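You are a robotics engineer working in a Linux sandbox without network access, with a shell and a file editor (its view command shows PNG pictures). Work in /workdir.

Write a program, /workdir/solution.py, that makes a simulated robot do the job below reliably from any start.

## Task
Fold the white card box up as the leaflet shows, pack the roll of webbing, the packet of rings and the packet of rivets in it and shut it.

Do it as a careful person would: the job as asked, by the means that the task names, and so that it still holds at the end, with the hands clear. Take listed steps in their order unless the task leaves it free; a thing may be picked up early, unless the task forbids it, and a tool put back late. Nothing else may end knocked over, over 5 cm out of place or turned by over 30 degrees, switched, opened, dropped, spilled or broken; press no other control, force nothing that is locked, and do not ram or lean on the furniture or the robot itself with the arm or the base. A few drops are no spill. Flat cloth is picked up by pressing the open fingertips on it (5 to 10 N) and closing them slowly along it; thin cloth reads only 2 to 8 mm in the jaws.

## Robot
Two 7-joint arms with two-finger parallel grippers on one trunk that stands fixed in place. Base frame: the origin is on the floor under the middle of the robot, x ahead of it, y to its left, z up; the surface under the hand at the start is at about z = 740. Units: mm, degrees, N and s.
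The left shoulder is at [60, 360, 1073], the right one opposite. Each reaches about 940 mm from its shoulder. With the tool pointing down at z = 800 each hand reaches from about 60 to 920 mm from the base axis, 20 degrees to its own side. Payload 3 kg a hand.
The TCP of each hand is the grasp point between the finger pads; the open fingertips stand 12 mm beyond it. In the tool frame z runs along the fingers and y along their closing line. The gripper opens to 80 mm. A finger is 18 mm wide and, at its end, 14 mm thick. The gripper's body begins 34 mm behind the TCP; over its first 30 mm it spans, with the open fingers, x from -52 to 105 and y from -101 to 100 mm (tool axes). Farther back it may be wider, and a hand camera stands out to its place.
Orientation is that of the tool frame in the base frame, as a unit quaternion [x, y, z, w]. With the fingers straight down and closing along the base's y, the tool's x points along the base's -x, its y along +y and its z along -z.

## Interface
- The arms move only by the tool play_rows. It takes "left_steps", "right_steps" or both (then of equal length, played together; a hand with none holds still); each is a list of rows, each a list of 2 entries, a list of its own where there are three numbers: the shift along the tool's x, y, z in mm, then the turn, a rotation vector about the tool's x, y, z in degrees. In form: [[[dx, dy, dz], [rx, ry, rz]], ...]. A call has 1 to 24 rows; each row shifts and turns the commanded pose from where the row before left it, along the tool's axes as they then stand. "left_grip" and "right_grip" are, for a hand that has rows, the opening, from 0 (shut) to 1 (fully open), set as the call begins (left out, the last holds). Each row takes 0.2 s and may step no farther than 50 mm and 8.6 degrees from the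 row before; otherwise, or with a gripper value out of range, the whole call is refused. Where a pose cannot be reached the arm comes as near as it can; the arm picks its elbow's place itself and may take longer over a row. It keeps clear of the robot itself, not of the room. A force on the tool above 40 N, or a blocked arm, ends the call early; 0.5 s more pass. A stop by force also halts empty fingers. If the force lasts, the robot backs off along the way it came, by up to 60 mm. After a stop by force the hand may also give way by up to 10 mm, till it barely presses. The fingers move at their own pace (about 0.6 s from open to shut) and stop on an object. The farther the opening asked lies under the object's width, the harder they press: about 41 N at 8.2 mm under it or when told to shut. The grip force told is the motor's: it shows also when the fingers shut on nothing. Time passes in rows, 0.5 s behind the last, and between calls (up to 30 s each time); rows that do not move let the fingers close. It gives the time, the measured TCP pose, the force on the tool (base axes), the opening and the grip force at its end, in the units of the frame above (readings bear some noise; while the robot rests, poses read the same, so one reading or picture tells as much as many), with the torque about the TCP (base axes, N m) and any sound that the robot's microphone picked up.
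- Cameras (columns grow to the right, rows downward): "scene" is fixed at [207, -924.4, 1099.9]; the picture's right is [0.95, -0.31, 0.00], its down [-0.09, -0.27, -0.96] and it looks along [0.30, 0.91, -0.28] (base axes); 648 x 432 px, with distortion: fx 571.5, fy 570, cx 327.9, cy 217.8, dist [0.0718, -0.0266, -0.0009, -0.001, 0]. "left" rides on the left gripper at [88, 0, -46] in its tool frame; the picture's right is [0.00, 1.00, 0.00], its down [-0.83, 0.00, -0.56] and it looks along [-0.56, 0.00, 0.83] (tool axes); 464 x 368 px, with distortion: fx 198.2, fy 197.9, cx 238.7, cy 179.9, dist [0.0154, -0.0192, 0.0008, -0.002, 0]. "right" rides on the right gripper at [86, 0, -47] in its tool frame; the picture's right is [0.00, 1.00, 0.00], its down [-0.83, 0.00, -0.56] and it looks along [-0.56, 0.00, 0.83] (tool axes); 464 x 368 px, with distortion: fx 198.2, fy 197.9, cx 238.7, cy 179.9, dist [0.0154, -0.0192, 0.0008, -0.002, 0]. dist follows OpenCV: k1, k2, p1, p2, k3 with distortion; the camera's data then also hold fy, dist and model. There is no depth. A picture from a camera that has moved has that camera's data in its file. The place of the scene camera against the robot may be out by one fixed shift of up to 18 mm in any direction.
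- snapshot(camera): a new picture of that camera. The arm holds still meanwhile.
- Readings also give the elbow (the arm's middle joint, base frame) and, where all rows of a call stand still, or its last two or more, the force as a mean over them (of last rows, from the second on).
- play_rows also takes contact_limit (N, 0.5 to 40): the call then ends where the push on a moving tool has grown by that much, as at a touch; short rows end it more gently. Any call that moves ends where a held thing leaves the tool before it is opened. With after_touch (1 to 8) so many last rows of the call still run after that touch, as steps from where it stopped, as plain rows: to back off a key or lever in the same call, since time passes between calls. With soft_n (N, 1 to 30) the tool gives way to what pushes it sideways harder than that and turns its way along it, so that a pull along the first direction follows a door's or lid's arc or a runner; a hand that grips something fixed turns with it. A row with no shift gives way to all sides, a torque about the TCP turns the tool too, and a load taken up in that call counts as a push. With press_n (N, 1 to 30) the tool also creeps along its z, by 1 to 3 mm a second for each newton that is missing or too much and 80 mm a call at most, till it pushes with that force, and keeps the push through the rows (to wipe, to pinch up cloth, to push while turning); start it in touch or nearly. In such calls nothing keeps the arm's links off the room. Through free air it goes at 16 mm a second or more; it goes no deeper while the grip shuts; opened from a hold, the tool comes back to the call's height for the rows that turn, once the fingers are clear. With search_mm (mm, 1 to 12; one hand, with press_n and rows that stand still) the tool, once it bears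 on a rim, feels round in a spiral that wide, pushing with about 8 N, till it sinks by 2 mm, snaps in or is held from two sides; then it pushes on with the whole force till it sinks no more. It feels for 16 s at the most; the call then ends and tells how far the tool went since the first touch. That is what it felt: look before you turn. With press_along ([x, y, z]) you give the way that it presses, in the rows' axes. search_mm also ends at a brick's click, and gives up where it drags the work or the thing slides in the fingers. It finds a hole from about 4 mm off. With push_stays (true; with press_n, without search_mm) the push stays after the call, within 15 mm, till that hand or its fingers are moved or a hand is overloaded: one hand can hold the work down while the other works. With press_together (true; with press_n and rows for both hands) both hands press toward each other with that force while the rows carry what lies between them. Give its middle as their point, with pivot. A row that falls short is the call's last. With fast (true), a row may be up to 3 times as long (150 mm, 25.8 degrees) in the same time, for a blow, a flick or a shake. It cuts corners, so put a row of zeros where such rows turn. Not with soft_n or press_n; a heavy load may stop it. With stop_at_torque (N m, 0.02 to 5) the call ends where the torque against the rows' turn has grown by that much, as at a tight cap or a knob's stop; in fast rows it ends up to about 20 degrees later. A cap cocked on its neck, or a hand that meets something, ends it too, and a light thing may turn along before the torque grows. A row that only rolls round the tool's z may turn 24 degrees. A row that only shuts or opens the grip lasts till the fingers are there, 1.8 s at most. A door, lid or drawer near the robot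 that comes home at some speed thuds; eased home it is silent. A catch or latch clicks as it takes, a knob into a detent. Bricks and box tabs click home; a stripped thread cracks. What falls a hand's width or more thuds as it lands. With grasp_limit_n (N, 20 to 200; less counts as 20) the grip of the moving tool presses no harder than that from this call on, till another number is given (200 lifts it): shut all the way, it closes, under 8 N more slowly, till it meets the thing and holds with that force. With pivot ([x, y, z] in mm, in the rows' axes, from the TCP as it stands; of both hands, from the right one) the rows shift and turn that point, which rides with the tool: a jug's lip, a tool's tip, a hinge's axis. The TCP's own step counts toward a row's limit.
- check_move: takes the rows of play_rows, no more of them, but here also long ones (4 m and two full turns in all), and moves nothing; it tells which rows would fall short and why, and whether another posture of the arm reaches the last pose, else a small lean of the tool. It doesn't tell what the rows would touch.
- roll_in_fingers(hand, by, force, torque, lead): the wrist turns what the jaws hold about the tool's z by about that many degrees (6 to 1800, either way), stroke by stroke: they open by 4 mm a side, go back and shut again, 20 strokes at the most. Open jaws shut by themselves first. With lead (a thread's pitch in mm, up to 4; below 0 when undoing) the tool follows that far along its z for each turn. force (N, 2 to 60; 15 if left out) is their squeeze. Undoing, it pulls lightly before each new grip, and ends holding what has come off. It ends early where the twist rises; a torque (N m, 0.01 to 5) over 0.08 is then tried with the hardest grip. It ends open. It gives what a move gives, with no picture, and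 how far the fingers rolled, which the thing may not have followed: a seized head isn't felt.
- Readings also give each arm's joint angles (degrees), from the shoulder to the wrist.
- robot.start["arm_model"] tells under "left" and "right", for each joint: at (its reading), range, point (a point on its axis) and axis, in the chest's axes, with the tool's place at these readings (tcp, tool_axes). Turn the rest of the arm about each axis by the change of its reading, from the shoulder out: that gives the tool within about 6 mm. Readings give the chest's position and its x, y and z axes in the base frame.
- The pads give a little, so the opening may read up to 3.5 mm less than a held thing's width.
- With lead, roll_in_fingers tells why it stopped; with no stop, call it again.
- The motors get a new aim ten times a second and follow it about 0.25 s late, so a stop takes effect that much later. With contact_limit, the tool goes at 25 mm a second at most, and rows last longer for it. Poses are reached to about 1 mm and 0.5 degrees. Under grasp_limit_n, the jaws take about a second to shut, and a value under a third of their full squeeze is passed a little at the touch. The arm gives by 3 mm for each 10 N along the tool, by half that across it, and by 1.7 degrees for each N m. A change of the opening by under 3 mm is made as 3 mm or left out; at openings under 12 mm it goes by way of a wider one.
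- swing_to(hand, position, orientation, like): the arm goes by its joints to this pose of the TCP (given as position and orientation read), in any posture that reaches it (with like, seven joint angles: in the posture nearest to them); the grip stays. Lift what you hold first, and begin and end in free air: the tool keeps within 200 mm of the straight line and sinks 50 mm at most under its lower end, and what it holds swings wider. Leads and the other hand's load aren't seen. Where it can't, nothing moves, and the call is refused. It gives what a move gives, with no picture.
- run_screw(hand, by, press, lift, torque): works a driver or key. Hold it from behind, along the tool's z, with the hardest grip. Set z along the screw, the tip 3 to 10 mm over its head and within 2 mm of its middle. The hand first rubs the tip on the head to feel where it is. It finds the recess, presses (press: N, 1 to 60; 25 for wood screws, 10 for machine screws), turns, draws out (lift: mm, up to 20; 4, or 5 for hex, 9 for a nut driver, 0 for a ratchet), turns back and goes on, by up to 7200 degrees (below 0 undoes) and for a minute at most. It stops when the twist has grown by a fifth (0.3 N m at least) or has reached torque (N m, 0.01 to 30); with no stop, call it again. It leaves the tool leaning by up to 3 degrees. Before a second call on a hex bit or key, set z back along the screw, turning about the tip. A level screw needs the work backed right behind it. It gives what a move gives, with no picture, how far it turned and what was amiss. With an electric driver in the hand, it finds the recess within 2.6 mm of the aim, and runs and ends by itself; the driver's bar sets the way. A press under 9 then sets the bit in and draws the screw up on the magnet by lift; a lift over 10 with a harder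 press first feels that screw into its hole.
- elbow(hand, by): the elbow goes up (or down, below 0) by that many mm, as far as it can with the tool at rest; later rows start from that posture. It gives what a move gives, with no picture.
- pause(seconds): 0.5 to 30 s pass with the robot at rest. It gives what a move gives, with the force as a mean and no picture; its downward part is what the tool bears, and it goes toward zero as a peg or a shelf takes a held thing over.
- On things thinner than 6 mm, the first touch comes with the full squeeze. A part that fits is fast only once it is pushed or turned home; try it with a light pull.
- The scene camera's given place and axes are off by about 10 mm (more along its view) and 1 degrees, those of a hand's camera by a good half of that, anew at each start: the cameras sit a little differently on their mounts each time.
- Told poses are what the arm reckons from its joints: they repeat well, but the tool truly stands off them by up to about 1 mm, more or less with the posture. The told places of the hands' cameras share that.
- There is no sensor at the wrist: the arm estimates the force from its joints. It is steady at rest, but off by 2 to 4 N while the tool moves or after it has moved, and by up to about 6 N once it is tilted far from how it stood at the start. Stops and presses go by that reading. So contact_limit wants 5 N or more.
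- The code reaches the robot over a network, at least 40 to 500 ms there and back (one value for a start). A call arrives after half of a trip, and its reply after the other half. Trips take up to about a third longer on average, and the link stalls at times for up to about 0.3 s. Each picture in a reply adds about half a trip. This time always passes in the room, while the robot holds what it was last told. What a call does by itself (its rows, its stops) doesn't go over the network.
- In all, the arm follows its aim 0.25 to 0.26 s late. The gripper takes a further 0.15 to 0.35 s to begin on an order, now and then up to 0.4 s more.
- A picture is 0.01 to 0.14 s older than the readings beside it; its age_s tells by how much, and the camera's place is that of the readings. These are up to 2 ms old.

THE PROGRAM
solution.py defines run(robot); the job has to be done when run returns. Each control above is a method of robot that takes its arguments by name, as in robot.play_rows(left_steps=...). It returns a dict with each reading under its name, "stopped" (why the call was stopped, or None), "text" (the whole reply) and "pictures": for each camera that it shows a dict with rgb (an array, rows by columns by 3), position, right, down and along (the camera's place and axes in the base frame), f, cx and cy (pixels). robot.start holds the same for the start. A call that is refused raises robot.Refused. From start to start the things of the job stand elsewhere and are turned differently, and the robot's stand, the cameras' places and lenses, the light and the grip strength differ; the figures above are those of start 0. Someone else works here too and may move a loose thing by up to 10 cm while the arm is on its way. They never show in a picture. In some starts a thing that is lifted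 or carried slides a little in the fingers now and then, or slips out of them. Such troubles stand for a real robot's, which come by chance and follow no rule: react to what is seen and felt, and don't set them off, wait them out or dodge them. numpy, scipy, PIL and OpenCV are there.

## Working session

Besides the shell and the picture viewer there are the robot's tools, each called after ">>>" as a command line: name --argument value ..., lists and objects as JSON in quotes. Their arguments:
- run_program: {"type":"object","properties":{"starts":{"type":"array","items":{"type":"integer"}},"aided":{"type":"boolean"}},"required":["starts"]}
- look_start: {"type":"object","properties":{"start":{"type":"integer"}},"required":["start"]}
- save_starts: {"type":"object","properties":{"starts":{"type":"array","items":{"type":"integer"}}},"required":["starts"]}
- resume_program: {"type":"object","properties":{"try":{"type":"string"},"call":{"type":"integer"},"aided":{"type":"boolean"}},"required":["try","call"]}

Start 0 reads:
time: 0.0
left_position: [523.4, 132.8, 1007.3]
left_orientation: [-0.001, 1.0, 0.0, 0.0]
left_wrist_force: [0.0, 0.0, 0.0]
left_ft_torque: [0.0, 0.0, 0.0]
left_finger_gap: 80.0
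left_gripper_force: 0.0
left_joint angles: [20.4, -1.0, 5.7, 129.7, 0.1, 51.3, 26.1]
left_elbow: [129.0, 326.0, 1390.0]
right_position: [506.3, -293.7, 1063.9]
right_orientation: [-0.001, 1.0, 0.0, 0.0]
right_wrist_force: [0.0, 0.0, 0.0]
right_ft_torque: [0.0, 0.0, 0.0]
right_finger_gap: 80.0
right_gripper_force: 0.0
right_joint angles: [3.5, -16.1, 4.7, 137.3, 1.5, 58.7, 7.2]
right_elbow: [51.2, -354.1, 1398.9]
chest position: [0.2, 0.1, 1072.9]
chest axes: [[1.0, 0.0004, 0.0], [-0.0004, 1.0, 0.0], [0.0, 0.0, 1.0]]
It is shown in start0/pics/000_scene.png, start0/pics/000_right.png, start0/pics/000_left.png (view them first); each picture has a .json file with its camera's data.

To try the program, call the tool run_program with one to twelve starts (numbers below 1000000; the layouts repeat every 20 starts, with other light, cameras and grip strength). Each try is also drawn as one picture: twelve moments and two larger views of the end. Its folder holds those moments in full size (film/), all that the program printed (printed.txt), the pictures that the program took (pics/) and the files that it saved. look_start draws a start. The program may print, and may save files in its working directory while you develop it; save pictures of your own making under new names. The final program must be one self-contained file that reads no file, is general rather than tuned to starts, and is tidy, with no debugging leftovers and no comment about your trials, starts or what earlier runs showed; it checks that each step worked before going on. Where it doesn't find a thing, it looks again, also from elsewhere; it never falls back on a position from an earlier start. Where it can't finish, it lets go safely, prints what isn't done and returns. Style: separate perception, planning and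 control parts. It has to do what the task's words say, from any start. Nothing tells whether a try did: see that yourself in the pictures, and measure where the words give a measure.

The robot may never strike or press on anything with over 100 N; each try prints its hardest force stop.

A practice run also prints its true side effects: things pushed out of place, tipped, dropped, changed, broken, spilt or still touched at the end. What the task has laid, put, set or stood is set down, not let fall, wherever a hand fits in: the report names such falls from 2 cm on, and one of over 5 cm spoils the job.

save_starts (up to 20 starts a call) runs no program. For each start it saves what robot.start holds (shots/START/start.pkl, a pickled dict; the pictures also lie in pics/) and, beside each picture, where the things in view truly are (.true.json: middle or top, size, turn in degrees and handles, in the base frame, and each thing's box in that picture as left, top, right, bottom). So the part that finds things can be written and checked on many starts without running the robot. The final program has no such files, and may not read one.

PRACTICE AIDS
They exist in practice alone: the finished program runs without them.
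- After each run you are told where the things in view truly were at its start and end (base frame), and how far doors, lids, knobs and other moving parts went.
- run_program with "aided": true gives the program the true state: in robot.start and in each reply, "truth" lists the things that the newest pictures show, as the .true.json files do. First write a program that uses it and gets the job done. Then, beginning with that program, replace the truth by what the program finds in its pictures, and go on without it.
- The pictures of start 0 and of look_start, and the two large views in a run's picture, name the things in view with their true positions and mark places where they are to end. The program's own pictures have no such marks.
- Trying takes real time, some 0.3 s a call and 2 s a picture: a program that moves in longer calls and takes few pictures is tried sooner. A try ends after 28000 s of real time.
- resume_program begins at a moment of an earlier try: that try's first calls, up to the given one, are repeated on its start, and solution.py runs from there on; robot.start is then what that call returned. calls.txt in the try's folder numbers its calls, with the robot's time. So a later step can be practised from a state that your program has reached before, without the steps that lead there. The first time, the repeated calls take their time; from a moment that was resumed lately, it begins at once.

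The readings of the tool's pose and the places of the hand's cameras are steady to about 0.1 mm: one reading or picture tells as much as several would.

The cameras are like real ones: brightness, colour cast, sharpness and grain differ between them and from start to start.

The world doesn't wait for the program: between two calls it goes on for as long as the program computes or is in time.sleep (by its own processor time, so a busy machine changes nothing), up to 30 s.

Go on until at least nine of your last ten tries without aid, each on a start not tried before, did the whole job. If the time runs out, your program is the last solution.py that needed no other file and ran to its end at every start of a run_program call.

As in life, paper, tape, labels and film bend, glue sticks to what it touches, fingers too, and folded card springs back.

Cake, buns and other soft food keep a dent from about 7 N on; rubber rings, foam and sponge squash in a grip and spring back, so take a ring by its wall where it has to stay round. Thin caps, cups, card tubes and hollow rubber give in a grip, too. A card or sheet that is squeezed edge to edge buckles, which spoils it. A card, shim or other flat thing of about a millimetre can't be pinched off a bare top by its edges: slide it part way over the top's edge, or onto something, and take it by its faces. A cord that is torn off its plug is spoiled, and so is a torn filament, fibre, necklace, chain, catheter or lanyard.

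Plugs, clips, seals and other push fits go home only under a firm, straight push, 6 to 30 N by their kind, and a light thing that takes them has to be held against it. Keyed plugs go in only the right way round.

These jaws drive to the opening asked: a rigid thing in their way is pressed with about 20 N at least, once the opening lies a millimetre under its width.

```bash
cd /workdir; ls -laR . | head -50; cat start0/pics/*.json; nproc; free -g; python3 -c "import numpy, scipy, cv2, PIL; print(numpy.__version__, scipy.__version__, cv2.__version__, PIL.__version__)"; python3 --version
```

```text
.:
total 16
drwxr-xr-x  4 agent agent 4096 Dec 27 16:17 .
drwxr-xr-x 22 root  root  4096 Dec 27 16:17 ..
drwxr-xr-x  2 agent agent 4096 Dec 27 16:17 pics
drwxr-xr-x  3 agent agent 4096 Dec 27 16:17 start0

./pics:
total 8
drwxr-xr-x 2 agent agent 4096 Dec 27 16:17 .
drwxr-xr-x 4 agent agent 4096 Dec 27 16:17 ..

./start0:
total 12
drwxr-xr-x 3 agent agent 4096 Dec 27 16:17 .
drwxr-xr-x 4 agent agent 4096 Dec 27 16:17 ..
drwxr-xr-x 2 agent agent 4096 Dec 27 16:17 pics

./start0/pics:
total 956
drwxr-xr-x 2 agent agent   4096 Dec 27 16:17 .
drwxr-xr-x 3 agent agent   4096 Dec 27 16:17 ..
-rw-r--r-- 1 agent agent    272 Jan  1  1970 000_left.json
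-rw-r--r-- 1 agent agent 257090 Jan  1  1970 000_left.png
-rw-r--r-- 1 agent agent    274 Jan  1  1970 000_right.json
-rw-r--r-- 1 agent agent 261697 Jan  1  1970 000_right.png
-rw-r--r-- 1 agent agent    273 Jan  1  1970 000_scene.json
-rw-r--r-- 1 agent agent 434698 Jan  1  1970 000_scene.png
{"position": [435.5, 133.8, 1053.0], "right": [-0.0016, 1.0, -0.0014], "down": [0.8274, 0.002, 0.5616], "along": [0.5616, -0.0002, -0.8274], "f": 198.2, "cx": 238.7, "cy": 179.9, "fy": 197.9, "dist": [0.0154, -0.0192, 0.0008, -0.002, 0], "model": "radial", "age_s": 0.033}{"position": [420.9, -293.5, 1111.1], "right": [-0.0019, 1.0, -0.0015], "down": [0.8268, 0.0023, 0.5625], "along": [0.5625, -0.0001, -0.8268], "f": 198.2, "cx": 238.7, "cy": 179.9, "fy": 197.9, "dist": [0.0154, -0.0192, 0.0008, -0.002, 0], "model": "radial", "age_s": 0.024}{"position": [207.0, -924.4, 1099.9], "right": [0.95, -0.3123, 0.0], "down": [-0.0886, -0.2695, -0.9589], "along": [0.2995, 0.911, -0.2837], "f": 571.5, "cx": 327.9, "cy": 217.8, "fy": 570.0, "dist": [0.0718, -0.0266, -0.0009, -0.001, 0], "model": "radial", "age_s": 0.088}2
               total        used        free      shared  buff/cache   available
Mem:               3           0           3           0           0           3
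Swap:              0           0           0
2.3.5 1.16.1 4.12.0 12.3.0
Python 3.13.15
```

View /workdir/start0/pics/000_scene.png

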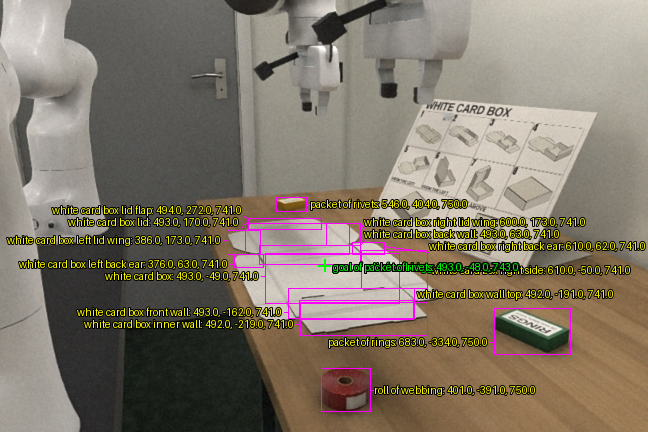

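View /workdir/start0/pics/000_right.png

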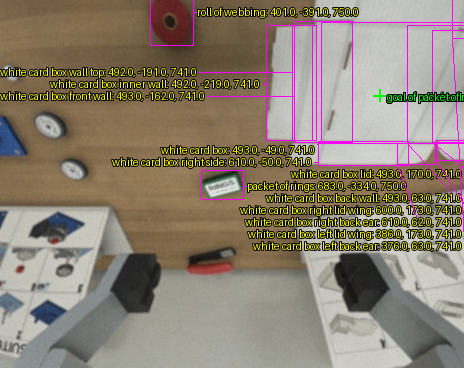

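View /workdir/start0/pics/000_left.png

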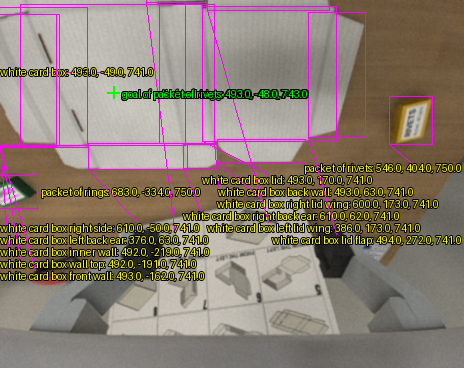

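>>> save_starts --starts '[0,1,2,3,4,5,6,7,8,9,10,11,12,13,14,15,16,17,18,19]'

```text
shots/0: start.pkl, pics/000_scene.true.json, pics/000_right.true.json, pics/000_left.true.json
shots/1: start.pkl, pics/000_scene.true.json, pics/000_right.true.json, pics/000_left.true.json
shots/2: start.pkl, pics/000_scene.true.json, pics/000_right.true.json, pics/000_left.true.json
shots/3: start.pkl, pics/000_scene.true.json, pics/000_right.true.json, pics/000_left.true.json
shots/4: start.pkl, pics/000_scene.true.json, pics/000_right.true.json, pics/000_left.true.json
shots/5: start.pkl, pics/000_scene.true.json, pics/000_right.true.json, pics/000_left.true.json
shots/6: start.pkl, pics/000_scene.true.json, pics/000_right.true.json, pics/000_left.true.json
shots/7: start.pkl, pics/000_scene.true.json, pics/000_right.true.json, pics/000_left.true.json
shots/8: start.pkl, pics/000_scene.true.json, pics/000_right.true.json, pics/000_left.true.json
shots/9: start.pkl, pics/000_scene.true.json, pics/000_right.true.json, pics/000_left.true.json
shots/10: start.pkl, pics/000_scene.true.json, pics/000_right.true.json, pics/000_left.true.json
shots/11: start.pkl, pics/000_scene.true.json, pics/000_right.true.json, pics/000_left.true.json
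shots/12: start.pkl, pics/000_scene.true.json, pics/000_right.true.json, pics/000_left.true.json
shots/13: start.pkl, pics/000_scene.true.json, pics/000_right.true.json, pics/000_left.true.json
shots/14: start.pkl, pics/000_scene.true.json, pics/000_right.true.json, pics/000_left.true.json
shots/15: start.pkl, pics/000_scene.true.json, pics/000_right.true.json, pics/000_left.true.json
shots/16: start.pkl, pics/000_scene.true.json, pics/000_right.true.json, pics/000_left.true.json
shots/17: start.pkl, pics/000_scene.true.json, pics/000_right.true.json, pics/000_left.true.json
shots/18: start.pkl, pics/000_scene.true.json, pics/000_right.true.json, pics/000_left.true.json
shots/19: start.pkl, pics/000_scene.true.json, pics/000_right.true.json, pics/000_left.true.json
```

```bash
cd /workdir; ls -R shots/0; cat shots/0/pics/000_scene.true.json; echo; python3 -c "
import pickle
d=pickle.load(open('shots/0/start.pkl','rb'))
for k,v in d.items():
    if k=='pictures':
        for c,p in v.items(): print(c,{a:(b.shape if hasattr(b,'shape') else b) for a,b in p.items()})
    else: print(k,':',v)
"
```

```text
shots/0:
pics
start.pkl

shots/0/pics:
000_left.json
000_left.png
000_left.true.json
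000_right.json
000_right.png
000_right.true.json
000_scene.json
000_scene.png
000_scene.true.json
{"time_s": 0.0, "things": [{"name": "white card box", "centre": [493.0, -49.0, 741.0], "size": [183.0, 173.0, 3.0], "yaw": 0.0, "tilt": 0, "foot_top_z": [740.0, 743.0], "box": [265, 253, 399, 303]}, {"name": "roll of webbing", "centre": [401.0, -391.0, 750.0], "size": [52.0, 52.0, 20.0], "yaw": 9.0, "tilt": 0, "foot_top_z": [740.0, 760.0], "box": [321, 368, 370, 411]}, {"name": "white card box inside", "top": [493.0, -48.0, 743.0], "size": [156.0, 136.0], "yaw": 0.0}, {"name": "packet of rings", "centre": [683.0, -334.0, 750.0], "size": [80.0, 46.0, 20.0], "yaw": 109.0, "tilt": 0, "foot_top_z": [740.0, 760.0], "box": [494, 308, 570, 354]}, {"name": "packet of rivets", "centre": [546.0, 404.0, 750.0], "size": [62.0, 40.0, 20.0], "yaw": -165.0, "tilt": 0, "foot_top_z": [740.0, 760.0], "box": [276, 197, 306, 211]}, {"name": "white card box lid", "centre": [493.0, 170.0, 741.0], "moves": "turns", "axis": [1.0, 0.0, 0.0], "pivot": [493.0, 88.0, 741.0], "now": 0.0, "shut_open": [90.0, 0.0], "box": [245, 223, 349, 254]}, {"name": "white card box back wall", "centre": [493.0, 63.0, 741.0], "moves": "turns", "axis": [1.0, 0.0, 0.0], "pivot": [493.0, 37.0, 741.0], "now": -0.0, "shut_open": [90.0, 0.0], "box": [259, 245, 360, 264]}, {"name": "white card box right lid wing", "centre": [600.0, 173.0, 741.0], "handles": [[615.0, 185.0, 741.0]], "moves": "turns", "axis": [0.0, -1.0, 0.0], "pivot": [580.0, 170.0, 741.0], "now": 0.0, "shut_open": [90.0, 0.0], "box": [326, 223, 360, 245]}, {"name": "white card box right back ear", "centre": [610.0, 62.0, 741.0], "handles": [[606.0, 84.0, 741.0]], "moves": "turns", "axis": [1.0, 0.0, 0.0], "pivot": [611.0, 34.0, 741.0], "now": 0.0, "shut_open":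 [90.0, 0.0], "box": [352, 242, 384, 254]}, {"name": "white card box left lid wing", "centre": [386.0, 173.0, 741.0], "handles": [[371.0, 185.0, 741.0]], "moves": "turns", "axis": [0.0, 1.0, 0.0], "pivot": [406.0, 170.0, 741.0], "now": 0.0, "shut_open": [90.0, 0.0], "box": [227, 230, 260, 254]}, {"name": "white card box lid flap", "centre": [494.0, 272.0, 741.0], "handles": [[494.0, 286.0, 741.0]], "moves": "turns", "axis": [1.0, 0.0, 0.0], "pivot": [493.0, 251.0, 741.0], "now": 0.0, "shut_open": [90.0, 0.0], "box": [248, 218, 321, 229]}, {"name": "white card box left back ear", "centre": [376.0, 63.0, 741.0], "handles": [[386.0, 85.0, 741.0]], "moves": "turns", "axis": [1.0, 0.0, 0.0], "pivot": [375.0, 34.0, 741.0], "now": 0.0, "shut_open": [90.0, 0.0], "box": [234, 254, 263, 267]}, {"name": "white card box inner wall", "centre": [492.0, -219.0, 741.0], "handles": [[492.0, -236.0, 741.0]], "moves": "turns", "axis": [-1.0, 0.0, 0.0], "pivot": [492.0, -194.0, 741.0], "now": -0.0, "shut_open": [90.0, 0.0], "box": [300, 302, 427, 335]}, {"name": "white card box right side", "centre": [610.0, -50.0, 741.0], "moves": "turns", "axis": [0.0, -1.0, 0.0], "pivot": [584.0, -50.0, 741.0], "now": 0.0, "shut_open": [90.0, 0.0], "box": [361, 250, 427, 288]}, {"name": "white card box wall top", "centre": [492.0, -191.0, 741.0], "moves": "turns", "axis": [-1.0, 0.0, 0.0], "pivot": [492.0, -187.0, 741.0], "now": -0.0, "shut_open": [90.0, 0.0], "box": [299, 300, 413, 319]}, {"name": "white card box front wall", "centre": [493.0, -162.0, 741.0], "moves": "turns", "axis": [-1.0, 0.0, 0.0], "pivot": [493.0, -136.0, 741.0], "now": -0.0, "shut_open": [90.0, 0.0], "box": [288, 288, 414, 318]}]}
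stopped : None
text : time: 0.0
left_position: [523.4, 132.8, 1007.3]
left_orientation: [-0.001, 1.0, 0.0, 0.0]
left_wrist_force: [0.0, 0.0, 0.0]
left_ft_torque: [0.0, 0.0, 0.0]
left_finger_gap: 80.0
left_gripper_force: 0.0
left_joint angles: [20.4, -1.0, 5.7, 129.7, 0.1, 51.3, 26.1]
left_elbow: [129.0, 326.0, 1390.0]
right_position: [506.3, -293.7, 1063.9]
right_orientation: [-0.001, 1.0, 0.0, 0.0]
right_wrist_force: [0.0, 0.0, 0.0]
right_ft_torque: [0.0, 0.0, 0.0]
right_finger_gap: 80.0
right_gripper_force: 0.0
right_joint angles: [3.5, -16.1, 4.7, 137.3, 1.5, 58.7, 7.2]
right_elbow: [51.2, -354.1, 1398.9]
chest position: [0.2, 0.1, 1072.9]
chest axes: [[1.0, 0.0004, 0.0], [-0.0004, 1.0, 0.0], [0.0, 0.0, 1.0]]
time : 0.0
left_position : [523.4, 132.8, 1007.3]
left_orientation : [-0.001, 1.0, 0.0, 0.0]
left_wrist_force : [0.0, 0.0, 0.0]
left_ft_torque : [0.0, 0.0, 0.0]
left_finger_gap : 80.0
left_gripper_force : 0.0
left_joint angles : [20.4, -1.0, 5.7, 129.7, 0.1, 51.3, 26.1]
left_elbow : [129.0, 326.0, 1390.0]
right_position : [506.3, -293.7, 1063.9]
right_orientation : [-0.001, 1.0, 0.0, 0.0]
right_wrist_force : [0.0, 0.0, 0.0]
right_ft_torque : [0.0, 0.0, 0.0]
right_finger_gap : 80.0
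right_gripper_force : 0.0
right_joint angles : [3.5, -16.1, 4.7, 137.3, 1.5, 58.7, 7.2]
right_elbow : [51.2, -354.1, 1398.9]
chest position : [0.2, 0.1, 1072.9]
chest axes : [[1.0, 0.0004, 0.0], [-0.0004, 1.0, 0.0], [0.0, 0.0, 1.0]]
scene {'position': (3,), 'right': (3,), 'down': (3,), 'along': (3,), 'f': 571.5, 'cx': 327.9, 'cy': 217.8, 'fy': 570.0, 'dist': (5,), 'model': 'radial', 'age_s': 0.088, 'rgb': (432, 648, 3)}
right {'position': (3,), 'right': (3,), 'down': (3,), 'along': (3,), 'f': 198.2, 'cx': 238.7, 'cy': 179.9, 'fy': 197.9, 'dist': (5,), 'model': 'radial', 'age_s': 0.024, 'rgb': (368, 464, 3)}
left {'position': (3,), 'right': (3,), 'down': (3,), 'along': (3,), 'f': 198.2, 'cx': 238.7, 'cy': 179.9, 'fy': 197.9, 'dist': (5,), 'model': 'radial', 'age_s': 0.033, 'rgb': (368, 464, 3)}
arm_model : {'left': {'at': [20.45, -0.99, 5.69, 129.74, 0.13, 51.27, 26.08], 'range': [[-164.0, 164.0], [-99.0, 99.0], [-164.0, 164.0], [6.0, 174.0], [-164.0, 164.0], [-33.0, 179.0], [-209.0, 119.0]], 'point': [[60.0, 360.0, 0.0], [60.0, 360.0, 0.0], [54.9, 361.9, 316.0], [128.9, 325.6, 317.4], [444.3, 171.2, 141.4], [444.3, 171.2, 141.4], [523.3, 132.6, 34.3]], 'axis': [[0.0, 0.0, -1.0], [0.3493, 0.937, 0.0], [0.0163, -0.0061, -0.9999], [0.4404, 0.8978, 0.0017], [-0.7006, 0.3425, 0.6259], [0.4392, 0.8984, 0.0], [0.0003, -0.0001, 1.0]], 'slides': [False, False, False, False, False, False, False], 'tcp': [523.3, 132.6, -65.7], 'tool_axes': [[-1.0, -0.0005, 0.0003], [-0.0005, 1.0, 0.0001], [-0.0003, 0.0001, -1.0]]}, 'right': {'at': [3.47, -16.13, 4.73, 137.32, 1.53, 58.72, 7.16], 'range': [[-164.0, 164.0], [-99.0, 99.0], [-164.0, 164.0], [6.0, 174.0], [-164.0, 164.0], [-33.0, 179.0], [-209.0, 119.0]], 'point': [[60.0, -360.0, 0.0], [60.0, -360.0, 0.0], [-27.6, -365.3, 303.6], [50.8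, -353.7, 326.4], [418.7, -305.0, 197.8], [418.7, -305.0, 197.8], [506.1, -293.9, 90.9]], 'axis': [[0.0, 0.0, 1.0], [-0.0604, 0.9982, 0.0], [-0.2773, -0.0168, 0.9606], [-0.1393, 0.99, -0.0229], [0.8483, 0.1073, -0.5185], [-0.1256, 0.9921, -0.0001], [0.0007, 0.0, -1.0]], 'slides': [False, False, False, False, False, False, False], 'tcp': [506.1, -293.9, -9.1], 'tool_axes': [[-1.0, -0.0009, -0.0007], [-0.0009, 1.0, 0.0], [0.0007, 0.0, -1.0]]}}
```

```bash
cd /workdir; mkdir -p view; python3 -c "
import pickle,numpy as np
from PIL import Image
for cam,sc in (('scene',1),('left',1),('right',1)):
  for b in range(2):
    ims=[pickle.load(open(f'shots/{i}/start.pkl','rb'))['pictures'][cam]['rgb'] for i in range(b*10,b*10+10)]
    ims+= [ims[0]*0]*2
    g=np.vstack([np.hstack(ims[r*3:r*3+3]) for r in range(4)])
    Image.fromarray(g).save(f'view/{cam}{b}.png')
im=pickle.load(open('shots/0/start.pkl','rb'))['pictures']['scene']['rgb']
Image.fromarray(im).resize((648*3,432*3),Image.LANCZOS).save('view/s0.png')
"
python3 - <<'E'
import json
for i in range(20):
    T={}
    for c in ('scene','left','right'):
        for t in json.load(open(f'/workdir/shots/{i}/pics/000_{c}.true.json'))['things']: T[t['name']]=t
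    print(i, [(n,t['centre'],t['size'],t['yaw']) for n,t in T.items() if 'size' in t and 'centre' in t], T['white card box inside']['size'], T['white card box lid']['centre'])
E
```

```text
0 [('white card box', [493.0, -49.0, 741.0], [183.0, 173.0, 3.0], 0.0), ('roll of webbing', [401.0, -391.0, 750.0], [52.0, 52.0, 20.0], 9.0), ('packet of rings', [683.0, -334.0, 750.0], [80.0, 46.0, 20.0], 109.0), ('packet of rivets', [546.0, 404.0, 750.0], [62.0, 40.0, 20.0], -165.0)] [156.0, 136.0] [493.0, 170.0, 741.0]
1 [('white card box', [481.0, -182.0, 741.0], [183.0, 173.0, 3.0], 4.0), ('roll of webbing', [531.0, -434.0, 750.0], [52.0, 52.0, 20.0], -3.0), ('packet of rings', [301.0, -443.0, 750.0], [80.0, 46.0, 20.0], 101.0), ('packet of rivets', [322.0, 281.0, 750.0], [62.0, 40.0, 20.0], 104.0), ('leaflet', [746.0, 41.0, 873.0], [420.0, 193.0, 265.0], -93.0), ('suitcase wheel', [450.0, -745.0, 746.0], [49.0, 49.0, 13.0], -90.0), ('axle pin', [360.0, -770.0, 766.0], [22.0, 22.0, 52.0], -90.0)] [156.0, 136.0] [465.0, 37.0, 741.0]
2 [('white card box', [535.0, -139.0, 741.0], [183.0, 173.0, 3.0], 12.0), ('roll of webbing', [731.0, -374.0, 750.0], [52.0, 52.0, 20.0], 117.0), ('packet of rings', [555.0, -487.0, 750.0], [80.0, 46.0, 20.0], -157.0), ('packet of rivets', [637.0, 241.0, 750.0], [62.0, 40.0, 20.0], -74.0)] [156.0, 136.0] [491.0, 76.0, 741.0]
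3 [('white card box', [465.0, -39.0, 741.0], [183.0, 173.0, 3.0], 13.0), ('roll of webbing', [454.0, -477.0, 750.0], [52.0, 52.0, 20.0], -52.0), ('packet of rings', [567.0, -290.0, 750.0], [80.0, 46.0, 20.0], -40.0), ('packet of rivets', [556.0, 406.0, 750.0], [62.0, 40.0, 20.0], -83.0)] [156.0, 136.0] [416.0, 175.0, 741.0]Traceback (most recent call last):
  File "<stdin>", line 6, in <module>
KeyError: 'white card box lid'
```

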